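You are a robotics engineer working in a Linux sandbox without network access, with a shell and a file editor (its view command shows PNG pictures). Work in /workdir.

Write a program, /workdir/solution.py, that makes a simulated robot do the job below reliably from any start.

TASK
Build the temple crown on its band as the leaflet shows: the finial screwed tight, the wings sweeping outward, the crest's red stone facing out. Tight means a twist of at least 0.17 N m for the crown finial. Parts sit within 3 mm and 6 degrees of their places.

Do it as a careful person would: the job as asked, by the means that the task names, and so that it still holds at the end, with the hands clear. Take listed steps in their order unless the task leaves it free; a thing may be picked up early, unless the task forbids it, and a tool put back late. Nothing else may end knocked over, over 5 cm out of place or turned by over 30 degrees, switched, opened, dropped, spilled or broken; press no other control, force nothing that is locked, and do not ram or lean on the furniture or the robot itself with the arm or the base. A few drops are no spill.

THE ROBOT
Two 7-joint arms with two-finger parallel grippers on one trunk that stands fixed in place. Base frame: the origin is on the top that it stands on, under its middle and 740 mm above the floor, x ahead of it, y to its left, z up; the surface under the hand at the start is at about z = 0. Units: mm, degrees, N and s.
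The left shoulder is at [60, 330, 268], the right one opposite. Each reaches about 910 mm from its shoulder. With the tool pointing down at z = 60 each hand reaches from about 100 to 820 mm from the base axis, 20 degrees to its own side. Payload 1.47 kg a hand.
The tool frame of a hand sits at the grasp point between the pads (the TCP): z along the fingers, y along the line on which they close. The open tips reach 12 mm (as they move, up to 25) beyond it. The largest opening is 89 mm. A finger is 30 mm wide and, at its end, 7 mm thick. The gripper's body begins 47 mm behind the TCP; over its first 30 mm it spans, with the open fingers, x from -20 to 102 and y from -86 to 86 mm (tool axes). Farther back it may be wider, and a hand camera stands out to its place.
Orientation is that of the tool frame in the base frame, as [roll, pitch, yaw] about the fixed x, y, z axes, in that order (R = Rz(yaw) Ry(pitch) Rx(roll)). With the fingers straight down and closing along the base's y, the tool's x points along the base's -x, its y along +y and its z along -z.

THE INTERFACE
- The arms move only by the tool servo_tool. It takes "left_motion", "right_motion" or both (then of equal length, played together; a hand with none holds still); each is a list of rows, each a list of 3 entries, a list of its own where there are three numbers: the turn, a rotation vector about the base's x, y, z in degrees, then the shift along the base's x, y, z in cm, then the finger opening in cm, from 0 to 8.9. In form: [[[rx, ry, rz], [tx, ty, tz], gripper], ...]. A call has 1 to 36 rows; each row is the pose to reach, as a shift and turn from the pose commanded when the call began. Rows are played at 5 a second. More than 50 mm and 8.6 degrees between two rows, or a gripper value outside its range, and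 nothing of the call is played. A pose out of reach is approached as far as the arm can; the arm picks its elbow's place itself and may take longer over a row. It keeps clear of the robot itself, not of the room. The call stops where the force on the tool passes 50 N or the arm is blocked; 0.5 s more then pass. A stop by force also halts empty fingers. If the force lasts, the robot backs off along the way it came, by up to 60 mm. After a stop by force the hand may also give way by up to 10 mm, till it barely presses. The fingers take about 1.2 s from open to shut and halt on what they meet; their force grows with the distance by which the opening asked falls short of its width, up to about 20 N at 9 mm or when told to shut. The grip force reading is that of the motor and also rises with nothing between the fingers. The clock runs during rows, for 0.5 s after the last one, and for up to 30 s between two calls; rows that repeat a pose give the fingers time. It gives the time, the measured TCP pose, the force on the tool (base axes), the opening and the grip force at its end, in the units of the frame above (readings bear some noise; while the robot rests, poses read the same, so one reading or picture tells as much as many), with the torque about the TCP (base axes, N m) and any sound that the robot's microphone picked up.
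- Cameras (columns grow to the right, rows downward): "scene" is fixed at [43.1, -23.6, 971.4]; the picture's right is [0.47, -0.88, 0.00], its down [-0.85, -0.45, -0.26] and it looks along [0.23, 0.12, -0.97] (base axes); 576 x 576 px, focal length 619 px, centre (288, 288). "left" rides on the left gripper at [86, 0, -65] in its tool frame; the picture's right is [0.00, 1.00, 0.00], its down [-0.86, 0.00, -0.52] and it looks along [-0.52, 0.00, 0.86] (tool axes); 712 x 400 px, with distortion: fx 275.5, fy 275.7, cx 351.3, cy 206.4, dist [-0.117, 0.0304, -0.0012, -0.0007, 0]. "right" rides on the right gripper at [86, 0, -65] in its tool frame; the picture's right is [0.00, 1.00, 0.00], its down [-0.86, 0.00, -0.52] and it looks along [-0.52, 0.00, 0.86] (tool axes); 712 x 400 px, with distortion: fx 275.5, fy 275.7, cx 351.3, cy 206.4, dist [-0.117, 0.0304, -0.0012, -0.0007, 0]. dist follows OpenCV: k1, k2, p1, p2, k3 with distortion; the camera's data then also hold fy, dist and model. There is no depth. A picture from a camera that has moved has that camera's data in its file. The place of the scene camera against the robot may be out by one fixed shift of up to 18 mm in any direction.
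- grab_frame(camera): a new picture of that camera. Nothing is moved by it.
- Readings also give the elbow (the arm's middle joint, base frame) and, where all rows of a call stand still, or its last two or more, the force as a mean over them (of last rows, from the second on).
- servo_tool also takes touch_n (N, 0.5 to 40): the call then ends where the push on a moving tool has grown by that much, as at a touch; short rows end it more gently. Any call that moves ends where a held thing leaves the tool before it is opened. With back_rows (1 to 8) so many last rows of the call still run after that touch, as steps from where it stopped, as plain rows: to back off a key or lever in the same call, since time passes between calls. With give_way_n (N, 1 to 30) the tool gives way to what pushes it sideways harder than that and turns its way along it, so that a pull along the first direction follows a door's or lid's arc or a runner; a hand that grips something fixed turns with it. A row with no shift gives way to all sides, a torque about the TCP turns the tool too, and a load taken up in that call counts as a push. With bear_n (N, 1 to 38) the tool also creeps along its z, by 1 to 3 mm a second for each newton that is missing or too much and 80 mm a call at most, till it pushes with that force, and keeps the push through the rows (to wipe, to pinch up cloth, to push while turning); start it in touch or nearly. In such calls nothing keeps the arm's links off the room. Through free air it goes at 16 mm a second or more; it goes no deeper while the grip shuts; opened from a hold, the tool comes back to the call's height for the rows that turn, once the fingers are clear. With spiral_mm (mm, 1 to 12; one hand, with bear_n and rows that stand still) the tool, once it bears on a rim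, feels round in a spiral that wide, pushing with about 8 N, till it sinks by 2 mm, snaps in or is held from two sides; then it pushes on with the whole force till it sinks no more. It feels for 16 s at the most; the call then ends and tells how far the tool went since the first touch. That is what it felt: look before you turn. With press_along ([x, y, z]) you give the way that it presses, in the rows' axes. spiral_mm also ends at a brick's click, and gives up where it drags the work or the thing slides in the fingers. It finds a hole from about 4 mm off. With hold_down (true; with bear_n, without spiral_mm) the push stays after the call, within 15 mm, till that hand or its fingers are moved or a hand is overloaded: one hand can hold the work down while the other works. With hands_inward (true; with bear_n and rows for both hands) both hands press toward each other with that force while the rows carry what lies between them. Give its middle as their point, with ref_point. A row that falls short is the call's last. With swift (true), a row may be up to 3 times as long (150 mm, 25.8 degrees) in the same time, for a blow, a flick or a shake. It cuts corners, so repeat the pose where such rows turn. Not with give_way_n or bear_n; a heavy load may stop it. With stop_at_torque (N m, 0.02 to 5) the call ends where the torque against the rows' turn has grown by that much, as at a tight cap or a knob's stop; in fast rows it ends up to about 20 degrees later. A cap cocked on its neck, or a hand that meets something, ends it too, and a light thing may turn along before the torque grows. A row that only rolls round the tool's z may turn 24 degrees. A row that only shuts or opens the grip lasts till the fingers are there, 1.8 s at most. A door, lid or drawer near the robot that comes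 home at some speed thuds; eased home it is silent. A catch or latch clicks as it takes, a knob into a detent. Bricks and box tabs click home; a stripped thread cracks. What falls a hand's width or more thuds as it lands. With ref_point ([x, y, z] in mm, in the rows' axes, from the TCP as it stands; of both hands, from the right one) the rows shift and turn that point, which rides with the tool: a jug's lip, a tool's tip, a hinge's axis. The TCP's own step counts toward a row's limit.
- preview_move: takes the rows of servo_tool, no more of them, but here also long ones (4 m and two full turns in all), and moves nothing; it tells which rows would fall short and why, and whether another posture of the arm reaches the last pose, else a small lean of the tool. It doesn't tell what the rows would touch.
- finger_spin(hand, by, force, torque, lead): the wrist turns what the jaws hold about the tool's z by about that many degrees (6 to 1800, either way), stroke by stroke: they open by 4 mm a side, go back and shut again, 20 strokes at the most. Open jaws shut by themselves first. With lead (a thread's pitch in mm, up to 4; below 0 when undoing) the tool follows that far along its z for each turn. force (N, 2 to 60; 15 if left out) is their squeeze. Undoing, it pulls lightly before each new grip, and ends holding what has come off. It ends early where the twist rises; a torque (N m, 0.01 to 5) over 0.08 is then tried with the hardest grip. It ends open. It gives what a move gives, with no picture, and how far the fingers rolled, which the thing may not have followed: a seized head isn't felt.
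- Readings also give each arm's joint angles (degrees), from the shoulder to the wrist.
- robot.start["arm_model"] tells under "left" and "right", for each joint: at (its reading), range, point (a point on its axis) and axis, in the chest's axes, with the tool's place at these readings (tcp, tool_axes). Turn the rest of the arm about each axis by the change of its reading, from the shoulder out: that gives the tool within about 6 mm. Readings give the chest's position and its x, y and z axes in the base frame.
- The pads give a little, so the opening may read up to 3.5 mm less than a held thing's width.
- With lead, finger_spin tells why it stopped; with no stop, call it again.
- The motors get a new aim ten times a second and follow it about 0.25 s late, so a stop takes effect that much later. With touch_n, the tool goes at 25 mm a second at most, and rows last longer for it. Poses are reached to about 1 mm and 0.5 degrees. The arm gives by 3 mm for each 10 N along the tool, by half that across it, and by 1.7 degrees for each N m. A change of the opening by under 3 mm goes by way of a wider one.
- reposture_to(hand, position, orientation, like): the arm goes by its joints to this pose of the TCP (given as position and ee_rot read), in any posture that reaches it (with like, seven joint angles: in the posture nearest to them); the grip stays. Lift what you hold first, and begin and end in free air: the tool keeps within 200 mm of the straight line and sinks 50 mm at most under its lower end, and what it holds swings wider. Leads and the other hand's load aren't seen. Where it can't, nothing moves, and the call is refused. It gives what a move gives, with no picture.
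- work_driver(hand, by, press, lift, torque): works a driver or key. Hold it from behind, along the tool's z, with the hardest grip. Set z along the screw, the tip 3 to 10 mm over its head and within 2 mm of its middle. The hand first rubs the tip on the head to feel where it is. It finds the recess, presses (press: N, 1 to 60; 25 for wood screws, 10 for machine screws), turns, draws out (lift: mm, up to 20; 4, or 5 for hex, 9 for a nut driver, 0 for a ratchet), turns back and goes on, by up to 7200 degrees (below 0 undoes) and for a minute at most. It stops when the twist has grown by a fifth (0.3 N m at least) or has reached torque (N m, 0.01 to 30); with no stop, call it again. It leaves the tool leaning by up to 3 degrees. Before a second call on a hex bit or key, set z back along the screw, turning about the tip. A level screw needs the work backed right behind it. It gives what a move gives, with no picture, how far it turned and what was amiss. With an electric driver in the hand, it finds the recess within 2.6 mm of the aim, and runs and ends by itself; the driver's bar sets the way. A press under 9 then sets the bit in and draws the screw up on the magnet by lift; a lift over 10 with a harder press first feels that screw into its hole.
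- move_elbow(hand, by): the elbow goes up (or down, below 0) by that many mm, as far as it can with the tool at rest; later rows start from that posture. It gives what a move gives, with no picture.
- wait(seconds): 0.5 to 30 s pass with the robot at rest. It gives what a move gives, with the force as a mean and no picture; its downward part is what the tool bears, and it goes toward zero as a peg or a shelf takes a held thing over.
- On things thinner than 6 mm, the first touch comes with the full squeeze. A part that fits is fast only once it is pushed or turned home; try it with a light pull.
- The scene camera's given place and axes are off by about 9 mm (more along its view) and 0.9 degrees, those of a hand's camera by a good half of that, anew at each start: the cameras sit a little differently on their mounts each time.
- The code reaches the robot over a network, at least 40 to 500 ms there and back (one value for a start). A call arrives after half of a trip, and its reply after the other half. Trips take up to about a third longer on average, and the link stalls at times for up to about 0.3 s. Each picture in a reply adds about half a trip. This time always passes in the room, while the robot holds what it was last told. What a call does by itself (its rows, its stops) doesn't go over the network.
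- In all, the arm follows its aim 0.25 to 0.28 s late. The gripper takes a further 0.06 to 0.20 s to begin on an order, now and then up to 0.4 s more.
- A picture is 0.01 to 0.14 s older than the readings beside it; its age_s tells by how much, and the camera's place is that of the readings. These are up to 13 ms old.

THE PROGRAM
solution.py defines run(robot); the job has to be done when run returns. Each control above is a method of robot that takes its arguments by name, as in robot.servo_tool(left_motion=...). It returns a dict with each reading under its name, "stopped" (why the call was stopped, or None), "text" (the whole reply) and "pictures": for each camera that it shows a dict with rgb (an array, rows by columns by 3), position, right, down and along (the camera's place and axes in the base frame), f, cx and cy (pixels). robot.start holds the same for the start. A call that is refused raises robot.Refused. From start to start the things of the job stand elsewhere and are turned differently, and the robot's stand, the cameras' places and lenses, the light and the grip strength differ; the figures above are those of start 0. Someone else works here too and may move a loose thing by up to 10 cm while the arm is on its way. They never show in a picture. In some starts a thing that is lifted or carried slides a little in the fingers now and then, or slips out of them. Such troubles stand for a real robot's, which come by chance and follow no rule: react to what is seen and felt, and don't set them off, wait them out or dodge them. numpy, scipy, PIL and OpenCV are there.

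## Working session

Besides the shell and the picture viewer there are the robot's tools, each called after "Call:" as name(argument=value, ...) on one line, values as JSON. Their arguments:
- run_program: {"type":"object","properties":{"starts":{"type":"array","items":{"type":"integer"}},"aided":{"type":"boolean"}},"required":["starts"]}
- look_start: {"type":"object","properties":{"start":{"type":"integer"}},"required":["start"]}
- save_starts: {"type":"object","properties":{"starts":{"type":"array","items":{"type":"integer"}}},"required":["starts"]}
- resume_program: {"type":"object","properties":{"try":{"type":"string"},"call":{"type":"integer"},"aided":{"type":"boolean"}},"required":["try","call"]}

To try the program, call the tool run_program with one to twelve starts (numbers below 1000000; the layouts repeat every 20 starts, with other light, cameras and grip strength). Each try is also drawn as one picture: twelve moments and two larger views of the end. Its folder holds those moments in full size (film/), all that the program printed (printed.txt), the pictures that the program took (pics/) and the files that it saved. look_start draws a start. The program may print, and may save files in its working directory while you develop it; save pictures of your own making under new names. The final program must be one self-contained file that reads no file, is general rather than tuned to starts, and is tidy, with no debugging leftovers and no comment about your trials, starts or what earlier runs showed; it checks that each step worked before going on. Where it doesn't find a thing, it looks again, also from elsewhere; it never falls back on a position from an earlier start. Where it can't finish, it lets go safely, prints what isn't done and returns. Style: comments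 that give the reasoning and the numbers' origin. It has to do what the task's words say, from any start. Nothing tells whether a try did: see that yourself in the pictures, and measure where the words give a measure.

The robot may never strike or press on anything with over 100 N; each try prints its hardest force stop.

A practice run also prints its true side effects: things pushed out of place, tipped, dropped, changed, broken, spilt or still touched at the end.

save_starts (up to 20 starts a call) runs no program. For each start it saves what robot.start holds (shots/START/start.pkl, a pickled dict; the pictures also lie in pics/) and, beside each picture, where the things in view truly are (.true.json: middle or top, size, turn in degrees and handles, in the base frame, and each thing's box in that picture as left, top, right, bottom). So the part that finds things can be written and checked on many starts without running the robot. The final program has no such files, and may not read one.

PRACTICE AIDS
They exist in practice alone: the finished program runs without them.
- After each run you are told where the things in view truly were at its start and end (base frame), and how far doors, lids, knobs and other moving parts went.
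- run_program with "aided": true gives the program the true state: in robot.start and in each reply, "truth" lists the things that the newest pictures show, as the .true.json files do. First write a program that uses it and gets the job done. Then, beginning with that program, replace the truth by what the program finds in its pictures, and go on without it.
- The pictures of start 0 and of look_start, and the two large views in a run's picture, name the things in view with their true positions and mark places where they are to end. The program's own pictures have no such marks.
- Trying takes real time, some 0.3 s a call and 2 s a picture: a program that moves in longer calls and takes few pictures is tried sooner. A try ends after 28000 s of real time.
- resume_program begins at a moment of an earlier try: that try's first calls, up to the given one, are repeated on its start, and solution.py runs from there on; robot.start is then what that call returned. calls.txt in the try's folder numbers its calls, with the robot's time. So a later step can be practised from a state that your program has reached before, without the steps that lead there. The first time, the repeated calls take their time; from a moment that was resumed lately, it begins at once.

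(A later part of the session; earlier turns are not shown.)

```bash
cd /workdir; cat dev/src/70*
```

```text
# --------------------------------------------------------------------------- what is on the table

# A search leaves about one of its steps in doubt. The band can only slide and turn on the board.
PART_DOUBT, BAND_DOUBT = (3, 3, 3, 8, 8, 8), (3, 3, 0, 0, 0, 3)
PUSH = 65  # along the rim of the band's bed, this takes a part a finger's room away from it


class Table:
    """Where the board, the band and the parts are, as the hand cameras have last shown them."""

    def __init__(self, robot, arms):
        self.robot, self.arms = robot, arms
        self.board = self.band = None
        self.mounted = []  # the steps that are done
        self.loose = []  # the other parts, as far as they were found
        self.holders = []  # (part, pose) of each plate that was seen standing in its holder
        self.scenes = []  # the scene camera's first and latest view with everything accounted for
        self.vacated = []  # where the last part was picked up
        self.surveys = 0

    def floors(self):
        """What a fingertip may touch: the table, the board and the band's bed."""
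        return [solid.at(self.board.pose) for solid in FLOORS] + [BED.at(self.band.pose)]

    def surroundings(self):
        return [solid.at(self.board.pose) for solid in SURROUNDINGS] if self.board else []

    def things(self, without=None):
        return [solid for thing in [self.band] + self.loose if thing is not without for solid in thing.solids()]

    def crown(self, without):
        """The band with the parts on it, but for the one at that seat."""
        rest = [(part, seat) for part, seat in self.mounted if seat is not without]
        return Thing(band_shape(rest), self.band.pose).solids()

    def solids(self, without=None):
        """Everything else, which a hand has to keep off."""
        return self.surroundings() + [HOLDER.at(pose) for _, pose in self.holders] + self.things(without)

    def park(self):
        for arm in self.arms:
            arm.park(self.surroundings())

    def views_from(self, arm, aims):
        """Pictures for aims of (target, heading, tilt, distance). The other arm makes way first."""
        if arm.part:
            return []  # the part would be in the way
        arm.partner.park(self.surroundings())
        return [view for target, *way in aims for view in arm.look_at(np.array(target), *way, self.surroundings())]

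    def variation(self):
        """Degrees by which the viewpoints are turned, so that a new survey looks from elsewhere."""
        return (-30, 0, 30)[self.surveys % 3]

    def overviews(self):
        """Each arm looks over its half of the table: the outer part, the inner part, and back toward the mast."""
        self.surveys += 1
        return [view for arm in self.arms for view in self.views_from(arm, [
            ([x, y * arm.outward, 0], self.variation() - heading * arm.outward, tilt, 360)
            for x, y, heading, tilt in ((290, 290, 0, 25), (290, 70, 0, 25), (240, 150, 130, 10))])]

    def orbit(self, arm, target, turns=(-110, 0, 110)):
        """Pictures from round the target; the turns count from the far side as the arm's shoulder sees it."""
        beyond = heading_of(target - arm.shoulder)
        distance = 235 + 40 * (len(self.mounted) > 2 and target[2] > 60)  # the finial makes the crown taller
        return self.views_from(arm, [(target, beyond + turn, -5, distance) for turn in turns])

    def glance(self):
        self.park()
        return View(self.robot.grab_frame(camera="scene")["pictures"]["scene"])

    def changed_spots(self, then):
        """Where the scene camera shows a change on or beside the board. Metal is bright: the greatest gain is first."""
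        now = self.glance()
        # That camera's given place is some 20 mm out; where it seems to show the board tells by how much.
        board = search(BOARD, [(spread(self.board.pose, grid(50, 50, 2)), [now])], (5, 5, 10, 0, 0, 1))
        area = grid(260, 400, 2) + [-50, 0, BOARD_TOP + 10]
        before, after = (cv2.GaussianBlur(view.colours(now.project(moved(board.pose, area))), (0, 0), 1.5)
                         for view in (then, now))
        changed = np.linalg.norm(after - before, axis=2) > 8 + 0.12 * (after + before).mean(axis=2)  # above noise
        area = moved(self.board.pose, area)
        for arm in self.arms:  # an arm never parks in quite the same posture
            changed &= np.linalg.norm((area - arm.shoulder)[..., :2], axis=2) > 125
        gain = np.maximum((after - before) @ BRIGHT, 5)
        count, labels = cv2.connectedComponents(cv2.dilate(changed.astype(np.uint8), np.ones((4, 4))))
        patches = sorted((changed & (labels == label) for label in range(1, count)), key=lambda at: -gain[at].sum())
        return [np.average(area[patch], axis=0, weights=gain[patch])
                for patch in patches[:4] if patch.sum() > 30]  # a quarter of the finial

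    def survey(self):
        """Finds everything afresh."""
        views = self.overviews()
        if self.band and self.refit_band(views):
            views += self.orbit(self.nearest_arm(place(self.band.pose)), place(self.band.pose) + Z * 70)
        else:
            views += self.find_band(views)
        # From above the plates are seen edge-on; their faces show from before and behind the board.
        middle = moved(self.board.pose, np.array([-45, -200, 45]))[0]
        views += self.views_from(self.nearest_arm(middle), [(middle, 0, -15, 270), (middle, 165, -10, 250)])
        self.find_parts(views)
        self.park()

    def nearest_arm(self, point):
        return min(self.arms, key=lambda arm: np.linalg.norm(arm.shoulder - point))

    def find_band(self, overviews):
        """Finds board and band and, by them, how the cameras really sit on the hands. Returns the new pictures."""

        def roughly(shape, middles, half, step):
            # Until the cameras are calibrated their pictures disagree by several pixels, so each stands alone.
            tiles = [spread(shifted(middle), grid(half, half, step)) for middle in middles]
            found = max((search(shape, [(poses, [view]) for poses in tiles], (5, 5, 10, 0, 0, 1), tries=2)
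                         for view in overviews), key=lambda thing: thing.support, default=None)
            if found is None or found.support < FAINT:
                raise Trouble(f"the {shape.name} is not to be seen")
            return Thing(shape, shifted(place(found.pose) * [1, 1, 0]), (15, 15, 0, 0, 0, 1))

        # The board lies square to the robot, anywhere within its reach; the band is anywhere on the board.
        self.board = board = self.board or roughly(BOARD, grid(40, 240, 40).reshape(-1, 3) + X * 320, 20, 4)
        band = roughly(band_shape(self.mounted, False), grid(180, 300, 60).reshape(-1, 3) + place(board.pose), 30, 3)
        orbits = [view for arm in self.arms[::-1]
                  for view in self.orbit(arm, place(band.pose) + Z * 70, (-140, -70, 0, 70, 140))]
        views = overviews + orbits
        fit([band, board], views, (24, 16, 12, 8, 5, 3, 2), calibrate=self.arms)
        shape = band_shape(self.mounted)
        band = search(shape, [(pose[None], orbits[::2]) for pose in band.pose @ all_round(120)], BAND_DOUBT, tries=2)
        # The sockets look nearly the same after half a turn; the stone on the crest's socket tells the front.
        side = stone_side(band.pose, SOCKET_STONE, 7, orbits, band.solids())
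        band = Thing(shape, band.pose @ FLIP if side < 0 else band.pose, BAND_DOUBT)
        fit([band, board], views, (3, 2, 1.5, 1.5), calibrate=self.arms)
        if band.support < FAINT or abs(side) < 0.05:
            raise Trouble("the band does not show clearly")
        self.band = band
        return orbits

    def refit_band(self, views, others=()):
        """Follows a small shift of the band. False if the pictures show its place, and it is not there."""
        band = Thing(band_shape(self.mounted), self.band.pose, BAND_DOUBT)
        fit([band], views, (5, 3, 2, 1.5), others=others)
        if band.support > FAINT and apart(band.pose, self.band.pose)[0] > 0.7:  # less is the fit's own scatter
            self.band = band
        return band.support > FAINT or band.exposed < 40

    def rested(self, part, postures, spots):
        """For each posture, the part's poses with its middle over the spots, let down on whatever is there."""
        spots = spots.reshape(-1, 3) * [1, 1, 0]
        cells = spots.mean(axis=0) + grid(*np.ptp(spots[:, :2], axis=0) / 2 + 70, 2)
        heights = np.zeros(cells.shape[:2])
        for solid in (self.floors() + [HOLDER.at(pose) for _, pose in self.holders]
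                      + [solid.at(self.band.pose) for solid in [DRUM] + SOCKET_BODIES]):
            inside = solid.distance(cells + Z * solid.middle[2]) < 0
            heights[inside] = np.maximum(heights[inside], solid.middle[2] + solid.half[2])
        heights = cv2.erode(heights, np.ones((7, 7)))  # a part that barely overlaps a thing is rather beside it
        results = []
        for posture in postures:
            points = moved(posture, part.points - part.middle)
            under = np.rint((spots[:, None, :2] + points[:, :2] - cells[0, 0, :2]) / 2).astype(int)
            poses = spread(posture @ shifted(-part.middle), spots)
            poses[:, 2, 3] += (heights[under[..., 0], under[..., 1]] - points[:, 2]).max(axis=1)
            if part.in_holder(posture):
                poses[:, 2, 3] = BOARD_TOP + HOLDER_FLOOR
            results.append(poses)
        return results

    def find_parts(self, views):
        """Looks for every part not on the band yet: where it last was, then standing anywhere, then fallen."""
        missing, earlier, hints = [part for part, _ in STEPS[len(self.mounted):]], self.loose, []
        self.loose = []

        def accept(thing, seen_in):
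            if thing.support > SURE and self.add(thing, seen_in):
                missing.remove(thing.shape)
                return True
            return False

        if thing := self.find_at_seat(views, *STEPS[len(self.mounted)]):
            self.loose.append(thing)
            missing.pop(0)
        for thing in earlier:
            if thing.shape in missing and thing.pose[2, 2] > 0.9:
                accept(self.best_fit(thing.shape, [thing.pose[None]], views), views)
        for part in list(missing):
            thing = self.anywhere(part, part.standing(), views)
            if not accept(thing, views):
                hints += [thing, self.anywhere(part, part.lying(), views)]
        # A fallen part can be in any posture, which takes close pictures to tell. The likeliest spots come first.
        spots = [hint.middle for hint in hints if hint.support > SURE]
        if missing and self.scenes:
            spots += self.changed_spots(self.scenes[-1]) + [old.middle for old in earlier if old.shape in missing]
            spots += self.vacated + self.changed_spots(self.scenes[0])
        spots += [hint.middle for hint in hints]
        while missing and spots:
            spot = spots[0] * [1, 1, 0] + Z * 25
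            spots = [other for other in spots if np.linalg.norm((other - spot)[:2]) > 20]
            near = self.orbit(arm := self.nearest_arm(spot), spot, np.array([-135, -45, 45, 135]) + self.variation())
            if len(near) < 4:
                near += self.orbit(arm.partner, spot, (-90, 0, 90))
            for part in list(missing) * (len(near) > 2):  # some posture or other fits anything in just two pictures
                guesses = self.rested(part, part.tumbled(), self.around(spot, 30))
                accept(self.best_fit(part, guesses, near, 60), near)

    def anywhere(self, part, postures, views):
        """The best fit of the part in one of the postures, on the board or on the mat between it and the robot."""
        tiles = moved(self.board.pose, grid(199.5, 285, 57).reshape(-1, 3) - 55 * X)
        guesses = [poses for tile in tiles for poses in self.rested(part, postures, self.around(tile, 27))]
        return self.best_fit(part, guesses, views)

    def around(self, spot, half):
        """Spots in a square round the spot, but for those where a part is known to be."""
        spots = grid(half, half, 3).reshape(-1, 3) + spot
        for thing in self.loose:
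            spots = spots[np.linalg.norm((spots - thing.middle)[:, :2], axis=1) > 12]
        return spots

    def best_fit(self, part, guesses, views, tries=6):
        """The part where it fits the pictures best. A guess is an array of poses that differ by a small shift."""
        near = functools.cache(lambda *spot: best_views(views, np.array(spot), [], 6))
        guesses = [(poses, near(*moved(poses[len(poses) // 2], part.middle)[0].round(-1))) for poses in guesses]
        rough = search(part, guesses, PART_DOUBT, self.things(), tries)
        if not rough.support:
            return rough
        # A guess may be 10 degrees out and at the wrong height, which is more than a fit makes good.
        views, shifts = near(*rough.middle.round(-1)), np.array(list(itertools.product(range(-6, 7, 2), repeat=3)))
        guesses = [(spread(nudged(rough.pose, shifted(rough.middle), np.r_[0, 0, 0, turn]), shifts), views)
                   for turn in itertools.product((0, 8, -8), repeat=3)]
        best = max(rough, search(part, guesses, PART_DOUBT, self.things()), key=lambda thing: thing.support)
        if part is FAN:
            follow_tab(best, views, self.things())
        fine = Thing(part, best.pose, PART_DOUBT)
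        fit([fine], views, (6, 4, 3, 2, 1.5), others=self.things())
        return max(best, fine, key=lambda thing: thing.support)

    def level(self, thing):
        """A part that seems to lie or stand nearly flat on what is under it does so exactly."""
        part, axis = thing.shape, thing.pose[:3, 1 if thing.shape.flat else 2]
        posture = swing(axis, Z * np.sign(axis[2])) @ shifted(-place(thing.pose)) @ thing.pose
        pose = self.rested(part, [posture], thing.middle)[0][0]
        if np.abs(moved(pose, part.points) - moved(thing.pose, part.points)).max() < 2:
            thing.pose = pose

    def add(self, thing, views):
        """Lists the thing as loose, unless it cannot be there, or its stone or tab does not show."""
        part, others = thing.shape, self.things()
        if min(solid.distance(thing.middle) for solid in others) < 3:
            return False
        if part is FAN and not follow_tab(thing, views, others):
            return False
        # The board's frame has a plate's colour and width, but a plate that fits it is sunk in the board.
        floors = [Solid(floor.low + 3 * (X + Y), floor.high - 3 * (X + Y), floor.cylinder, floor.frame)
                  for floor in self.floors()]
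        if clearance(thing.edge_points()[None], floors)[0] < -2:
            return False
        if part is CREST:
            side = stone_side(thing.pose, CREST_STONE, 9, views, others)
            if abs(side) < 0.02:
                return False
            thing.pose = thing.pose @ FLIP if side < 0 else thing.pose
        self.level(thing)
        if not part.flat:  # of all its spins, the one that has its y level
            axis = thing.pose[:3, 2]
            thing.pose = shifted(place(thing.pose)) @ turned(Z * heading_of(axis)) @ turned(Y * angle_between(axis, Z))
        self.loose.append(thing)
        if part.in_holder(thing.pose) and all(apart(thing.pose, pose)[0] > 20 for _, pose in self.holders):
            self.holders.append((part, shifted(place(thing.pose)) @ turned(Z * heading_of(thing.pose[:3, 0]))))
        return True

    def find_at_seat(self, views, part, seat):
        """The part if it is on the band at or a little above the seat, else None."""
        others = [solid for solid in self.crown(without=seat) if solid.half[0] > 3]  # the rod is inside the part
        seat = self.band.pose @ seat
        # A plate has play in its socket, and can lean by up to 5 degrees about the middle of its tab.
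        leans = [nudged(seat, raised(seat, 7), np.r_[0, 0, 0, X * lean])
                 for lean in ((0, 2.5, -2.5, 5, -5) if part.flat else (0,))]
        near = best_views(views, moved(seat, part.middle)[0] + Z * 20, [], 6)
        guesses = [(spread(pose, np.outer(np.arange(0, 12, 1.5), Z)), near) for pose in leans]
        thing = search(part, guesses, (1, 1, 3, 3, 3, 3), others, len(guesses), axes=seat)
        if thing.support < FOUND:
            return None
        if part is CREST and stone_side(thing.pose, CREST_STONE, 9, views, others) < -0.05:
            thing.pose = thing.pose @ FLIP
        return thing

    def free_spots(self):
        """The two roomiest places on the felt."""
        spots = moved(self.board.pose, grid(80, 200, 20).reshape(-1, 3) + Z * BOARD_TOP)
        room = clearance(spots[:, None], self.solids() + [BED.at(self.band.pose)], far=120.0)
        first = spots[np.argmax(room)]
        return np.array([first, spots[np.argmax(room * (np.linalg.norm(spots - first, axis=1) > 100))]])

    def ways_out(self, thing):
        """The level directions in which the thing can be pushed. First come those to most room, and to the middle."""
        points, ways = thing.edge_points(), spokes(36)
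        steps = [solid for solid in self.floors() if solid.middle[2] + solid.half[2] > points[:, 2].min() + 4]
        room = np.array([clearance(points + ways[:, None] * distance, self.solids(without=thing) + steps + MAST)
                         for distance in np.linspace(0, PUSH, 7)])
        astray = np.linalg.norm(thing.middle + ways * PUSH - place(self.board.pose), axis=1)
        order = np.argsort(astray / 5 - room[-1])
        return ways[order[(room.min(axis=0) > np.minimum(room[0], 0) - 2)[order]]]

    def rests(self, part):
        """Poses in which the part could be left: those standing, and those lying."""
        spots = self.free_spots()
        if not part.flat:
            # From a lean of 30 degrees it falls back on its base. It tapers, so it lies with its top a little down.
            return [np.vstack(self.rested(part, postures, spots))
                    for postures in ([np.eye(4), *all_round(8, turned(Y * 30))], all_round(8, turned(Y * 112)))]
        holders = [pose @ turn for kind, pose in self.holders for turn in (np.eye(4), FLIP)
                   if (kind is FAN) == (part is FAN)  # the fan's tab is wider than the others
                   and all(np.linalg.norm(thing.middle - place(pose)) > 52 for thing in self.loose)]  # is empty
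        return [np.reshape(holders, (-1, 4, 4)),
                np.vstack(self.rested(part, [*all_round(6, turned(X * 90)), *all_round(6, turned(-X * 90))], spots))]
```

```bash
cd /workdir; cat dev/src/80*
```

```text
# --------------------------------------------------------------------------- the job

TRIES = 24  # for each step; a plate that has fallen flat needs up to three just to get it upright and seated
FINGER_ROOM = 6  # a part is laid down even if the fingers touch while it is still this high
TIGHT = 0.25  # N m: the 0.17 asked for, and a margin for the wrist sensor's noise of about 0.05

Plan = collections.namedtuple("Plan", "score arm thing spin grips grip")


def persist(action, tries):
    """Calls the action with the number of the try until it meets no trouble. False if it always does."""
    for number in range(tries):
        try:
            action(number)
            return True
        except Trouble as trouble:
            print(f"Trouble: {trouble}")
    return False


def backed(tool, distance):
    """The tool's pose after it has slid upward in the plane of its pads."""
    return shifted(unit(Z - tool[:3, 1] * tool[2, 1]) * distance) @ tool


class Builder:
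    """Carries the parts to their seats."""

    def __init__(self, robot):
        self.arms = left, right = Arm(robot, "left"), Arm(robot, "right")
        left.partner, right.partner = right, left
        self.table = Table(robot, (right, left))

    def options(self, arm, thing, grips, goals):
        """A plan for each of the grips with which the arm can pick the thing up and bring it to one of the goals."""
        spins, solids, floors = thing.shape.spins, self.table.solids(without=thing), self.table.floors()

        def merits(tools, usable, *openings):
            # The hand comes from above, so its fingers must be within 30 degrees of level with each other,
            # and the more level the better.
            usable = usable & (np.abs(tools[..., 2, 1]) < 0.5)
            result = np.full(usable.shape, -np.inf)
            result[usable] = arm.merit(tools[usable], hand_points(*openings), solids, floors)
            return result - 8 * np.abs(tools[..., 2, 1])

        picks, places = thing.pose @ spins[None] @ grips.poses[:, None], goals[None] @ grips.poses[:, None]
        downward = places[..., 2, 2] < -0.2  # over the band the hand may lie flatter than over the table
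        at_pick = merits(picks, (picks[..., 2, 2] < -0.4) & downward.any(axis=1)[:, None], grips.approach, grips.width)
        at_goal = merits(places, downward & np.isfinite(at_pick.max(axis=1))[:, None], grips.width)
        scores = at_pick.max(axis=1) + at_goal.max(axis=1) - grips.costs
        return [Plan(scores[k], arm, thing, spins[np.argmax(at_pick[k])], grips, grips.poses[k])
                for k in np.flatnonzero(np.isfinite(scores))]

    def plan(self, things, goals):
        """The best way to get one of the things to one of the goals with one grip; None if there is none."""
        part = things[0].shape
        for choice in (part.grips, part.pinches) * bool(len(goals)):
            plans = [plan for arm, thing, grips in itertools.product(self.arms, things, choice)
                     for plan in self.options(arm, thing, grips, goals)]
            if plans:
                return max(plans, key=lambda plan: plan.score)
        return None

    def choose(self, tools, merits):
        """The best arm and tool pose, given the poses' merits for each arm."""
        if not np.isfinite(np.max(merits)):
            raise Trouble("there is no room for either hand")
        which, best = np.unravel_index(np.argmax(merits), np.shape(merits))
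        return self.arms[which], tools[best]

    def pick(self, plan):
        """Looks at the thing once more from just above it, grips it, and lifts it a little."""
        _, arm, thing, spin, grips, grip = plan
        part, table = thing.shape, self.table
        tool = thing.pose @ spin @ grip
        lift = moved(thing.pose, part.points)[:, 2].max() + 8 - moved(tool, hand_points(grips.width))[:, 2].min()
        arm.travel(raised(backed(tool, 12), lift), table.surroundings())
        # It may have been moved since it was last seen.
        seen = Thing(part, thing.pose, (2, 2, 0.1, 0.3, 0.3, 2))
        fit([seen], [arm.look()], (4, 3, 2, 1.5), others=table.things(without=thing))
        if seen.support < FAINT:
            raise Trouble(f"the {part.name} is no longer where it was")
        tool = seen.pose @ spin @ grip
        arm.set_opening(grips.approach)
        arm.settle(raised(backed(tool, 12), lift))
        arm.play(straight(arm.pose, backed(tool, 12), 10) + [backed(tool, 6)], touch_n=6)
        if not arm.stopped:
            arm.settle(backed(tool, 4))
            arm.glide(tool, touch_n=6)
        if place(arm.pose)[2] > place(tool)[2] + 3:
            arm.missed.append(tool)
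            raise Trouble(f"the hand met something on its way down to the {part.name}")
        arm.settle(tool, 0.4)
        arm.part, arm.grips, arm.held = part, grips, inverse(arm.pose) @ seen.pose @ spin
        arm.held[1, 3] = inverse(grip)[1, 3]  # the fingers centre it
        arm.set_opening(0)
        if not (arm.holds() and -4 < arm.width - grips.width < 3):  # the pads give by up to 3.5 mm
            self.release(arm)
            raise Trouble(f"the fingers did not close properly on the {part.name}")
        table.loose.remove(thing)
        table.vacated = [thing.middle]
        arm.glide(raised(arm.pose, 25), 6)
        if arm.stopped or not arm.holds():
            raise Trouble(f"the {part.name} did not come up with the hand")

    def measure_hold(self, arm, views):
        """Finds the part between the fingers. It can only have slid and swivelled in the plane of the pads."""
        part, tool = arm.part, arm.pose
        pads = tool @ shifted(Z * (fingertip(arm.grips.width) - 8))
        slides = grid(24, 24, 2)[..., [0, 2, 1]] @ tool[:3, :3].T
        guesses = [(spread(nudged(tool @ arm.held, pads, np.r_[0, 0, 0, Y * swivel]), slides), views)
                   for swivel in range(-63, 64, 7)]
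        play = 4 if arm.grips in part.pinches or arm.holds_edges() else 1  # these hold it in no set way
        slid = search(part, guesses, (3, 0.5 * play, 3, play, 5, play), tries=6, axes=pads)
        fit([slid], views, (3, 2, 1.5))
        # The pick gave its place more exactly than a search can, so it has slid only if that fits clearly better.
        seen = Thing(part, tool @ arm.held, np.array([0.4, 0.2, 0.4, 0.5, 1.5, 0.5]) * play, pads)
        fit([seen], views, (3, 2, 1.5))
        if seen.support < 0.85 * slid.support:
            seen = slid
        if seen.support < FAINT:
            raise Trouble(f"the {part.name} does not show clearly in the hand")
        if part is FAN:
            follow_tab(seen, views)
        arm.held = inverse(tool) @ seen.pose

    def show(self, arm, goals, turn):
        """A hand's own camera cannot tell depth and sees some plates edge-on, so the other hand's camera looks too."""
        part, around, toward = arm.part, self.table.surroundings(), arm.partner.outward
        arm.partner.park(around)
        # The part is held as at a goal, but turned for the other hand to see past the fingers, or between them.
        goal = max(goals, key=lambda goal: -(goal @ inverse(arm.held))[2, 2] - abs((goal @ inverse(arm.held))[2, 1]))
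        heading = 90 * (arm.grips.width == PLATE) - heading_of((goal @ inverse(arm.held))[:3, 1])
        posture = turned(Z * heading) @ shifted(-place(goal)) @ goal @ shifted(-Z * 20)
        ways = np.array(list(itertools.product((60, 0, 120), (0, 180), (0, 25, -25))))
        # Both arms are at ease half-way out over the table, a little to the side of the one that holds the part.
        poses = np.array([shifted([330, -y * toward, 250]) @ turned(Z * (side + skew)) @ posture
                          for y, side, skew in ways])
        tools = poses @ inverse(arm.held)
        merits = (arm.merit(tools, hand_points(arm.width), around) + 4 * tools[:, 1, 2] * toward
                  - np.abs(ways[:, 2]) / 25 - np.arange(len(ways)) / 20)
        views = []
        while not views and np.isfinite(merits.max()) and arm.holds():
            best = np.argmax(merits)
            merits[np.all(ways[:, :2] == ways[best, :2], axis=1)] = -np.inf
            arm.travel(tools[best], around)
            target, heading = moved(poses[best], Z * 20)[0], 90 * toward + ways[best, 2] + turn
            # A plate that is held by its edges swivels out of its own plane, which shows only from the side.
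            views = [view for aside in ((-35, 35) if arm.holds_edges() else (0,))
                     for view in arm.partner.look_at(target, heading + aside, -45, 200, around)]
        if views and arm.grips.width > PLATE:
            views.append(arm.look())
        arm.partner.park(around)
        if not views or not arm.holds():
            raise Trouble(f"the {part.name} is not to be seen in the hand")
        self.measure_hold(arm, views)

    def bring(self, arm, goals, height, turn=0):
        """Brings the held part to a height above the goal that suits its real hold best. Returns that goal's number."""
        table = self.table
        self.show(arm, goals, turn)
        tools = goals @ inverse(arm.held)
        # A light touch of the fingers does no harm, since the part goes down by feel.
        merits = arm.merit(tools, hand_points(arm.width), table.solids(), table.floors(), slack=2.5)
        best = np.argmax(merits - 8 * np.abs(tools[:, 2, 1]))
        if not np.isfinite(merits[best]):
            raise Trouble(f"there is no room for the hand as it holds the {arm.part.name}")
        arm.travel(raised(tools[best], height), table.surroundings())
        return best

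    def insert(self, arm, goal, depth):
        """Lowers the part to its goal by touch. For the last `depth` mm it runs in a slot or on the rod."""
        part, tool = arm.part, goal @ inverse(arm.held)

        def height():
            return place(arm.pose)[2] - place(tool)[2]

        arm.glide(raised(tool, depth + 4), 10, touch_n=5)
        if arm.stopped:
            raise Trouble(f"the {part.name} met something above its place")
        arm.settle(raised(tool, depth + 3))
        arm.glide(raised(tool, max(depth - 8, -4)), 2, touch_n=4)
        if depth and height() > depth - 2.2 and arm.holds():  # it has landed on the rim
            arm.rows(still(0, 2), bear_n=8, spiral_mm=3, press_along=[0, 0, -1])
            if height() > depth - 2.8:
                raise Trouble(f"the {part.name} did not go in")
        if depth > 8 and height() > 0.5 and arm.holds():
            arm.glide(raised(arm.pose, -height() - 4), 4, touch_n=7)
        # The hand was sent 4 mm too deep, so it has to have stopped short of that; but the finial may have caught
        # its thread, and must not be pulled up again. A tier that is let go just off its seat slides down by itself.
        if (height() < -3.3 and part is not FINIAL) or height() > (3 if part.flat else 10) or not arm.holds():
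            raise Trouble(f"the {part.name} did not come to rest at its place")

    def release(self, arm):
        arm.part = None
        arm.set_opening(arm.grips.release)
        arm.glide(backed(arm.pose, 30), 10, touch_n=8)

    def seat(self, arm, seats):
        """Puts the held part on the band, in one of the equivalent seats."""
        table = self.table
        depth = (SOCKET_TOP if arm.part.flat else ROD_TOP) - seats[0, 2, 3]
        for turn in (0, 20, -20):  # as long as the part stays in the hand, it is measured anew from another side
            try:
                best = self.bring(arm, table.band.pose @ seats, depth + 25, turn)
                if not table.refit_band([arm.look()], arm.load_solids()) and not turn:
                    table.find_band(table.overviews())
                    raise Trouble("the band did not show where it had been")
                self.insert(arm, table.band.pose @ seats[best], depth)
                return self.release(arm)
            except Trouble:
                if turn < 0 or not arm.holds():
                    raise

    def put_down(self, arm, rests):
        """Leaves the held part in one of the resting poses."""
        rest = rests[self.bring(arm, rests, 40)]
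        if arm.part.in_holder(rest):
            self.insert(arm, rest, HOLDER.high[2])
        else:
            arm.glide(raised(arm.pose, -45 - FINGER_ROOM), 4, touch_n=4)
        self.release(arm)

    def tighten(self, finial):
        """Screws the finial down from straight above, with the fingers centred on the rod. Returns the arm."""
        table, grips = self.table, FINIAL.grips[0]
        tools = raised(table.band.pose, place(finial.pose)[2]) @ all_round(24, grips.poses[0])
        points, solids = hand_points(grips.approach), table.solids(without=finial)
        table.park()
        # The wrist needs room to roll both ways.
        merits = [arm.merit(tools, points, solids) - np.abs(arm.chain.solve(tools)[0][:, 6]) / 30 for arm in self.arms]
        arm, tool = self.choose(tools, merits)
        arm.travel(raised(tool, 60), table.surroundings())
        if not table.refit_band([arm.look()], finial.solids()):
            raise Trouble("the band is no longer where it was")
        tool[:2, 3] = place(table.band.pose)[:2]
        arm.set_opening(grips.approach)
        arm.descend(tool, FINIAL.name)
        for _ in range(6):  # one call lasts for about a third of the thread
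            arm.call("finger_spin", hand=arm.side, by=1800, force=15, torque=TIGHT, lead=THREAD_PITCH)
            if arm.stopped:
                break
        tight = "torque asked for" in str(arm.stopped)
        arm.set_opening(grips.approach)
        arm.glide(raised(arm.pose, 45), 10, touch_n=8)
        if not tight:
            raise Trouble("the finial did not come tight")
        return arm

    def check_seat(self, arm):
        """Looks at the part just put on the band, and lists it as loose there."""
        table = self.table
        part, seat = STEPS[len(table.mounted)]
        views = table.orbit(arm, place(table.band.pose) + Z * 70)
        band_seen = table.refit_band(views, Thing(part, table.band.pose @ seat).solids())
        thing = table.find_at_seat(views, part, seat) if band_seen else None
        if thing is None:
            raise Trouble(f"the {part.name} is not to be seen on the band")
        table.loose = [other for other in table.loose if apart(other.pose, thing.pose)[0] > 15] + [thing]

    def straighten(self, fan, upright):
        """Takes the leaning fan by its edges and, without lifting it, sets it upright."""
        table, grips = self.table, FAN.grips[0]
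        tools, solids = fan.pose @ grips.poses, table.surroundings() + table.crown(without=FAN_SEAT)
        table.park()
        merits = [arm.merit(tools, hand_points(grips.approach, grips.width), solids) - grips.costs for arm in self.arms]
        arm, tool = self.choose(tools, merits)
        arm.travel(raised(tool, 60), table.surroundings())
        arm.descend(tool, FAN.name)
        arm.set_opening(0)
        arm.settle(upright @ inverse(fan.pose) @ tool, 0.4)
        arm.set_opening(grips.approach)
        arm.glide(backed(arm.pose, 30), 10, touch_n=8)

    def check_fan(self, number):
        """The fan is top-heavy. If it tips over in its socket's play, its middle is 3.3 mm from its place."""
        table, target = self.table, place(self.table.band.pose) + Z * 70
        views = table.orbit(table.nearest_arm(target), target, np.array([-110, 0, 110]) + 20 * number)
        fan = table.find_at_seat(views, FAN, FAN_SEAT) if table.refit_band(views) else None
        if fan is None:
            raise Trouble("the fan is not to be seen on the band")
        upright = table.band.pose @ FAN_SEAT
        if np.linalg.norm(fan.middle - moved(upright, FAN.middle)[0]) > 2:
            self.straighten(fan, upright)
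            raise Trouble("the fan had to be set upright")

    def seated(self, part, seat, above=0):
        """The loose thing that is within 2.5 mm and 6 degrees of the seat, or up to so much higher; else None."""
        for thing in self.table.loose:
            offset = inverse(self.table.band.pose @ seat) @ thing.pose
            distance = np.linalg.norm(place(offset) - Z * np.clip(offset[2, 3], 0, above))
            angle = np.linalg.norm(turn_of(offset)) if part.flat else angle_between(offset[:3, 2], Z)
            if thing.shape is part and distance < 2.5 and angle < 6:
                return thing
        return None

    def step(self, part, seat):
        """One try at a step, from what the table was last seen to hold."""
        table, thread = self.table, THREAD_LENGTH * (part is FINIAL)
        if not self.seated(part, seat, 1.2 * thread):
            things = [thing for thing in table.loose if thing.shape is part]
            if not things:
                raise Trouble(f"the {part.name} is not to be seen")
            table.park()
            if len(table.loose) + len(table.mounted) == len(STEPS):
                table.scenes = table.scenes[:1] + [table.glance()]
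            seats = raised(seat, thread) @ (all_round(2) if part is FAN else part.spins)  # the fan has no front
            plan = self.plan(things, table.band.pose @ seats)
            if plan is None:
                self.detour(things, table.band.pose @ seats)
                raise Trouble(f"the {part.name} had to be put down for a new grip")
            self.pick(plan)
            self.seat(plan.arm, seats)
            self.check_seat(plan.arm)
        if thread and (finial := self.seated(part, seat, 1.2 * thread)):
            self.check_seat(self.tighten(finial))
        thing = self.seated(part, seat)
        if thing is None:
            raise Trouble(f"the {part.name} is not at its place")
        table.loose.remove(thing)
        table.mounted.append((part, seat))
        table.band.shape = band_shape(table.mounted)
        for arm in self.arms:
            arm.missed.clear()

    def detour(self, things, goals):
        """No one grip takes the part from where it is to its seat, so it goes to a rest that brings it nearer."""
        part = things[0].shape
        for rests, room in zip(self.table.rests(part), (0, FINGER_ROOM)):
            rests = np.reshape([raised(rest, room) @ spin for rest in rests if self.plan([Thing(part, rest)], goals)
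                                for spin in part.spins], (-1, 4, 4))
            if plan := self.plan(things, rests):
                self.pick(plan)
                return self.put_down(plan.arm, rests)
            goals = np.vstack([goals, rests])
        for arm in self.arms:
            arm.missed.clear()
        if part.in_holder(things[0].pose):
            raise Trouble(f"no hand can get the {part.name} to its place")
        self.push(things[0])

    def plan_push(self, thing):
        """An arm, the pose of its shut fingers just behind the thing, and the way to push it clear."""
        table, points, hand = self.table, thing.edge_points(), hand_points(0)
        solids, floors = table.solids(without=thing), table.floors()
        height = max(points[:, 2].min() + 0.7, thing.middle[2] - 12)  # low, so that it slides rather than tips
        for way in table.ways_out(thing):
            # The fingers' narrow side is upright; their backs overhang, and would wedge a plate.
            tools = np.array([turned(way * lean) @ pointing(heading_of(way * side), 0)
                              for side in (1, -1) for lean in (0, 15, -15, 30, -30, 45, -45)])
            behind = thing.middle + way * (((points - thing.middle) @ way).min() - PAD - 3)
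            tools[:, :3, 3] = behind - tools[:, :3, 2] * fingertip(0)
            tools[:, 2, 3] = height - (tools[:, 2, :3] @ hand.T).min(axis=1)
            merits = [np.min([arm.merit(shifted(way * distance) @ tools, hand, solids, floors) - 4 * tools[:, 2, 2]
                              for distance in np.linspace(0, PUSH, 4)], axis=0) for arm in self.arms]
            if np.isfinite(np.max(merits)):
                return *self.choose(tools, merits), way
        raise Trouble(f"no hand can get at the {thing.shape.name}")

    def push(self, thing):
        """Pushes a part that is too hemmed in for any grip into the open."""
        arm, tool, way = self.plan_push(thing)
        arm.set_opening(0)
        arm.travel(raised(tool, 60), self.table.surroundings())
        arm.descend(tool, thing.shape.name)
        self.table.vacated = [thing.middle + way * PUSH]
        arm.glide(shifted(way * PUSH) @ tool, 5, touch_n=8)
        arm.glide(shifted(Z * 20 - way * 5) @ arm.pose, 10, touch_n=8)

    def let_go(self, arm):
        """Puts the held part down, standing if possible, and failing that by touch alone on a free spot."""
        part, table = arm.part, self.table
        for rests in table.rests(part):
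            if arm.holds() and len(rests):
                persist(lambda _: self.put_down(arm, np.vstack([rest @ part.spins for rest in rests])), 1)
        if arm.holds():
            spot = min(table.free_spots(), key=lambda spot: np.linalg.norm(spot - arm.shoulder))
            tool = shifted(spot) @ pointing(heading_of(spot - arm.shoulder), 0)
            arm.travel(raised(tool, 120), table.surroundings())
            arm.glide(tool, 5, touch_n=4)
            self.release(arm)

    def clear_hands(self):
        """Leaves both hands empty, open and away from the board."""
        for arm in self.arms:
            if arm.holds():
                self.let_go(arm)
            arm.part = None
        for arm in self.arms:
            arm.park(self.table.surroundings())
            arm.set_opening(FULL_OPENING)

    def mount(self, part, seat):
        """Tries the step until it is done. After any trouble, nothing is taken to be where it was."""

        def attempt(number):
            if number or not self.table.mounted:
                self.clear_hands()
                self.table.survey()
            self.step(part, seat)

        return persist(attempt, TRIES)


def run(robot):
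    """Builds the crown, and prints what is left undone."""
    builder = Builder(robot)
    fan_upright = True
    for part, seat in STEPS:
        if not builder.mount(part, seat):
            break
        if part in (FAN, CREST):  # before going on, and once more at the end
            fan_upright = persist(builder.check_fan, 8)
    undone = [f"fitting the {part.name}" for part, _ in STEPS[len(builder.table.mounted):]]
    if not fan_upright:
        undone.append("setting the fan upright")
    if not persist(lambda _: builder.clear_hands(), 3):
        undone.append("clearing the hands")
    print("Not done: " + ", ".join(undone) if undone else "The crown is built.")
```

```bash
cd /workdir; cat dev/src/30*
```

```text
# --------------------------------------------------------------------------- moving an arm

TRAVEL_FLOOR = 205  # a hand crosses the table above this: the finished crown is 189 mm high


class Trouble(Exception):
    """A step did not work out. It may be tried again."""


class OutOfReach(Trouble):
    """An arm found no way to its goal."""


def still(opening, rows=1):
    """Rows that keep the tool where it is. Like all rows, they are in cm."""
    return [[[0, 0, 0], [0, 0, 0], opening / 10]] * rows


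def straight(start, goal, step=45, turn=8.4):
    """Poses up to the goal, within what one row may shift and turn (50 mm, 8.6 degrees)."""
    distance, angle = apart(start, goal)
    count = int(np.ceil(max(distance / step, angle / turn, 1)))
    return [between(start, goal, share) for share in np.linspace(0, 1, count + 1)[1:]]


def overhead(poses, points):
    """The poses, raised until the points, and a part hanging 50 mm under them, clear everything on the table."""
    poses = poses.copy()
    poses[:, 2, 3] = np.maximum(poses[:, 2, 3], TRAVEL_FLOOR + 50 - (poses[:, 2, :3] @ points.T).min(axis=1))
    return poses


class Arm:
    """One arm with its gripper and camera."""

    def __init__(self, robot, side):
        self.robot, self.side, self.reply = robot, side, robot.start
        chest = shifted(robot.start["chest position"])
        chest[:3, :3] = np.array(robot.start["chest axes"]).T
        self.chain = Chain(robot.start["arm_model"][side], chest)
        self.shoulder = self.chain.points[0]
        self.outward = np.sign(self.shoulder[1])
        self.column = column(LINK_RADIUS, 0, self.shoulder[2] + 62, *self.shoulder[:2])
        self.opening = FULL_OPENING  # as ordered
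        self.mount_error = np.eye(4)  # from the camera's given pose to its true one
        self.part = self.grips = self.held = None  # what the hand holds, how, and its pose in the tool frame
        self.partner = None
        self.missed = []  # poses that turned out to be out of reach

    def reading(self, name):
        return np.array(self.reply[f"{self.side}_{name}"], float)

    @property
    def pose(self):
        pose = shifted(self.reading("position"))
        pose[:3, :3] = Rotation.from_euler("xyz", self.reading("ee_rot"), degrees=True).as_matrix()
        return pose

    @property
    def width(self):
        return float(np.clip(self.reading("width"), 0, FULL_OPENING))

    @property
    def stopped(self):
        return self.reply["stopped"]

    def holds(self):
        """The pads give, but never down to nothing, even on a 4 mm plate."""
        return self.part is not None and self.width > 1.5

    def holds_edges(self):
        return self.part.flat and self.grips.width > PLATE

    def hand_solids(self):
        return [solid.at(self.pose) for solid in PALM + finger_solids(self.width)]

    def solids(self):
        """The whole arm where it now is."""
        joints = self.reading("joint angles")[None]
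        # The upper arm leaves the shoulder sideways, along the second joint's axis.
        side = self.chain.forward(joints)[2][0, 1]
        links = np.vstack([self.shoulder, self.shoulder + 130 * side, self.chain.link_points(joints)[0]])
        return (self.hand_solids() + [solid.at(self.pose) for solid in CAMERA_BODY]
                + [column(LINK_RADIUS, 0, np.linalg.norm(b - a)).at(shifted(a) @ swing(Z, b - a))
                   for a, b in zip(links, links[1:])])

    def load_solids(self):
        return [solid.at(self.pose @ self.held) for solid in self.part.solids] if self.part else []

    def room(self, poses, joints, points, solids):
        """The clearance of hand and links, less a margin that grows away from the fingertips."""
        margins = 0.5 + 0.05 * np.maximum(np.linalg.norm(points, axis=1) - 30, 0)
        return np.minimum(clearance(moved(poses, points), solids, margins),
                          clearance(self.chain.link_points(joints), solids, LINK_RADIUS + 5))

    def leeway(self, poses, joints, points):
        """How far hand and links stay out of the room that the robot insists on round its own body."""
        hand, links = moved(poses, points[::3]), self.chain.link_points(joints)
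        # The gaps for the hand's surface and for the links' middle; any nearer, and preview_move reports a shortfall.
        gaps = ((MAST, 5, 55), ([self.column], 40, 40), ([self.partner.column], 85, 100),
                (self.partner.solids(), 50, 100))
        return np.min([np.minimum(clearance(hand, solids, hand_gap), clearance(links, solids, link_gap))
                       for solids, hand_gap, link_gap in gaps], axis=0)

    def merit(self, poses, points, solids, floors=(), slack=0):
        """How comfortable each pose is, up to 12; -inf where it is out of reach or, by over `slack`, out of room.

        The fingertips may press 0.8 mm into the floors, which takes about 2 N.
        """
        merits, over_floor = np.full(len(poses), -np.inf), 0.05 * (points[:, 2].max() - points[:, 2]) - 0.8
        usable = (poses[:, 2, :3] @ points[::3].T).min(axis=1) + poses[:, 2, 3] > -0.8 - slack
        for missed in self.missed:  # a pose much like one that has failed would fail too
            usable &= ((np.linalg.norm((place(poses) - place(missed))[:, :2], axis=1) > 40)
                       | (np.linalg.norm(turn_of(poses @ inverse(missed)), axis=1) > 25))
        for some in np.array_split(np.flatnonzero(usable), usable.sum() // 300 + 1):  # in batches, to spare memory
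            some = some[clearance(moved(poses[some], points), floors, over_floor, far=1.0) + slack > 0]
            above = overhead(poses[some], points)
            (joints, joints_above), spares = (np.split(result, 2)
                                              for result in self.chain.solve(np.vstack([poses[some], above])))
            spare = np.minimum(*spares) - 1
            kept = (spare > 0) & (np.abs(joints[:, 6] - joints_above[:, 6]) < 180)
            some, joints = some[kept], joints[kept]
            room = self.room(poses[some], joints, points, solids) + slack
            leeway = np.minimum(self.leeway(poses[some], joints, points),
                                self.leeway(above[kept], joints_above[kept], points))
            # More than 4 mm of room, 25 degrees at the joints or 40 mm of leeway is no further gain.
            shares = np.clip([room / 4, spare[kept] / 25, leeway / 40], 0, 1)
            merits[some] = np.where(shares.min(axis=0) > 0, 4 * np.sqrt(shares).sum(axis=0), -np.inf)
        return merits

    def call(self, control, **arguments):
        try:
            self.reply = getattr(self.robot, control)(**arguments)
        except self.robot.Refused as refusal:
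            raise Trouble(f"{control} was refused: {refusal}")

    def rows(self, rows, **options):
        self.call("servo_tool", **{self.side + "_motion": rows}, **options)

    def rows_for(self, path, origin):
        return [[turn_of(pose @ inverse(origin)).tolist(), ((place(pose) - place(origin)) / 10).tolist(),
                 self.opening / 10] for pose in path]

    def play(self, path, **options):
        """Follows the poses until the path ends or the robot stops."""
        origin = self.pose
        for first in range(0, len(path), 36):  # the most rows that a call takes
            piece = path[first:first + 36]
            self.rows(self.rows_for(piece, origin), **options)
            origin = piece[-1]
            if self.stopped:
                return

    def glide(self, goal, step=25, **options):
        self.play(straight(self.pose, goal, step), **options)

    def set_opening(self, opening):
        self.opening = float(np.clip(opening, 0, FULL_OPENING))
        self.rows(still(self.opening))

    def settle(self, goal, height_play=1.0):
        """Joint friction leaves a move up to 1.5 mm off; damped corrections bring that under 0.4 mm."""
        for _ in range(6):
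            error = place(goal) - place(self.pose)
            if np.linalg.norm(error[:2]) < 0.4 and abs(error[2]) < height_play and apart(self.pose, goal)[1] < 0.7:
                return
            self.glide(between(self.pose, goal, 0.7))

    def route(self, goal, solids):
        """Poses with their postures that lead to the goal by steady turns of the joints, clear of everything."""
        points = hand_points(max(self.width, self.opening))[::2]
        if self.part:
            points = np.vstack([points, moved(self.held, self.part.points)])
        solids = solids + self.partner.load_solids() + [column(2000, 0, TRAVEL_FLOOR - 25)]
        start, end = self.reading("joint angles"), self.chain.solve(goal[None])[0][0]
        middle = self.chain.forward((start + end)[None] / 2)[0][0]
        outward = unit((place(middle) - self.shoulder) * [1, 1, 0])
        asides = [outward * out for out in (0, 70, -70, 140, -140)] + [X * 100, X * 200]  # the latter, round the mast
        detours = np.array([shifted(Z * up + aside) @ middle for up in (0, 50, 110, 180) for aside in asides])
        postures, spares = self.chain.solve(detours)
        routes, rooms = [[start, end]] + [[start, posture, end] for posture in postures[spares > 3]], []
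        for route in routes:
            joints = np.vstack([np.linspace(a, b, 20) for a, b in zip(route, route[1:])])[1:-1]
            poses = self.chain.forward(joints)[0]
            rooms.append(min(self.room(poses, joints, points, solids).min(), self.leeway(poses, joints, points).min()))
            if rooms[-1] > 10:
                break
        if max(rooms) < -5:  # the margins are wider than this
            return []
        route = routes[np.argmax(rooms)]
        postures = [stage for a, b in zip(route, route[1:]) for stage in self.chain.stages(a, b)]
        return list(zip([*self.chain.forward(np.array(postures))[0][:-1], goal], postures))

    def swing_to(self, pose, joints):
        """Goes by its joints, since rows let the elbow drift; if that is refused, by rows along the same path.

        Returns whether it got there.
        """
        angles = Rotation.from_matrix(pose[:3, :3]).as_euler("xyz", degrees=True)
        try:
            self.call("reposture_to", hand=self.side, position=place(pose).tolist(), orientation=angles.tolist(),
                      like=joints.tolist())
        except Trouble:
            for stage in [*self.chain.forward(np.linspace(self.reading("joint angles"), joints, 7))[0][1:-1], pose]:
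                self.glide(stage, 45)
                if self.stopped or apart(self.pose, stage)[0] > 30:
                    break
        self.check_unstopped()
        return apart(self.pose, pose)[0] < 30

    def travel(self, goal, solids):
        """Goes up, across above everything on the table, and down to the goal."""
        up, over = overhead(np.array([self.pose, goal]), hand_points(self.width))
        if apart(self.pose, up)[0] > 10:
            self.glide(up, 45)
            self.check_unstopped()
        for pose, joints in self.route(over, solids):
            if not self.swing_to(pose, joints):
                break
        if apart(self.pose, over)[0] < 10 < apart(self.pose, goal)[0]:
            self.glide(goal, 45)
            self.check_unstopped()
        distance, angle = apart(self.pose, goal)
        if distance > 12 or angle > 4:
            self.missed.append(goal)
            raise OutOfReach(f"the {self.side} arm cannot reach its goal")

    def descend(self, goal, name):
        """Comes down the last way to a pose beside the thing named, gently in case it is not quite there."""
        self.glide(raised(goal, 3), 10, touch_n=5)
        if self.stopped:
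            raise Trouble(f"the hand met something on its way down to the {name}")
        self.settle(goal, 0.4)

    def check_unstopped(self):
        if self.stopped:
            raise Trouble(f"the {self.side} arm was stopped on its way: {self.stopped}")

    def park(self, solids):
        """Moves out to the arm's own side, which leaves the whole board to the other one."""
        goal = shifted(self.shoulder * [1, 1, 0] + [170, 440 * self.outward, 290]) @ pointing(30 * self.outward, 0)
        if apart(self.pose, goal)[0] > 20:
            self.travel(goal, solids)

    def look(self):
        self.rows(still(self.opening, 2))  # a picture is older than its readings, so the hand has to be at rest
        picture = self.robot.grab_frame(camera=self.side)["pictures"][self.side]
        return View(picture, self, self.pose, self.hand_solids() + self.partner.solids())

    def look_at(self, target, heading, tilt, distance, solids):
        """A list with a picture of the target, from the pose asked for or an easy one near it; else an empty list."""
        changes = np.array(list(itertools.product((0, 12, -12, 25, -25, 40, -40), (0, 10, -10, -20), (0, 40))))
        poses = []
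        for turn, lean, back in changes:
            tool = pointing(heading + turn, tilt + lean)
            poses.append(shifted(target - moved(tool @ CAMERA_MOUNT, Z * (distance + back))[0]) @ tool)
        everything = solids + [column(2000, 0, TRAVEL_FLOOR - 45)] + self.partner.load_solids()
        merits = self.merit(np.array(poses), hand_points(FULL_OPENING), everything) - np.abs(changes).sum(axis=1) / 15
        if not np.isfinite(merits.max()):
            return []
        try:
            self.travel(poses[np.argmax(merits)], solids)
        except OutOfReach:
            return []
        if self.opening < FULL_OPENING:
            self.set_opening(FULL_OPENING)
        return [self.look()]
```

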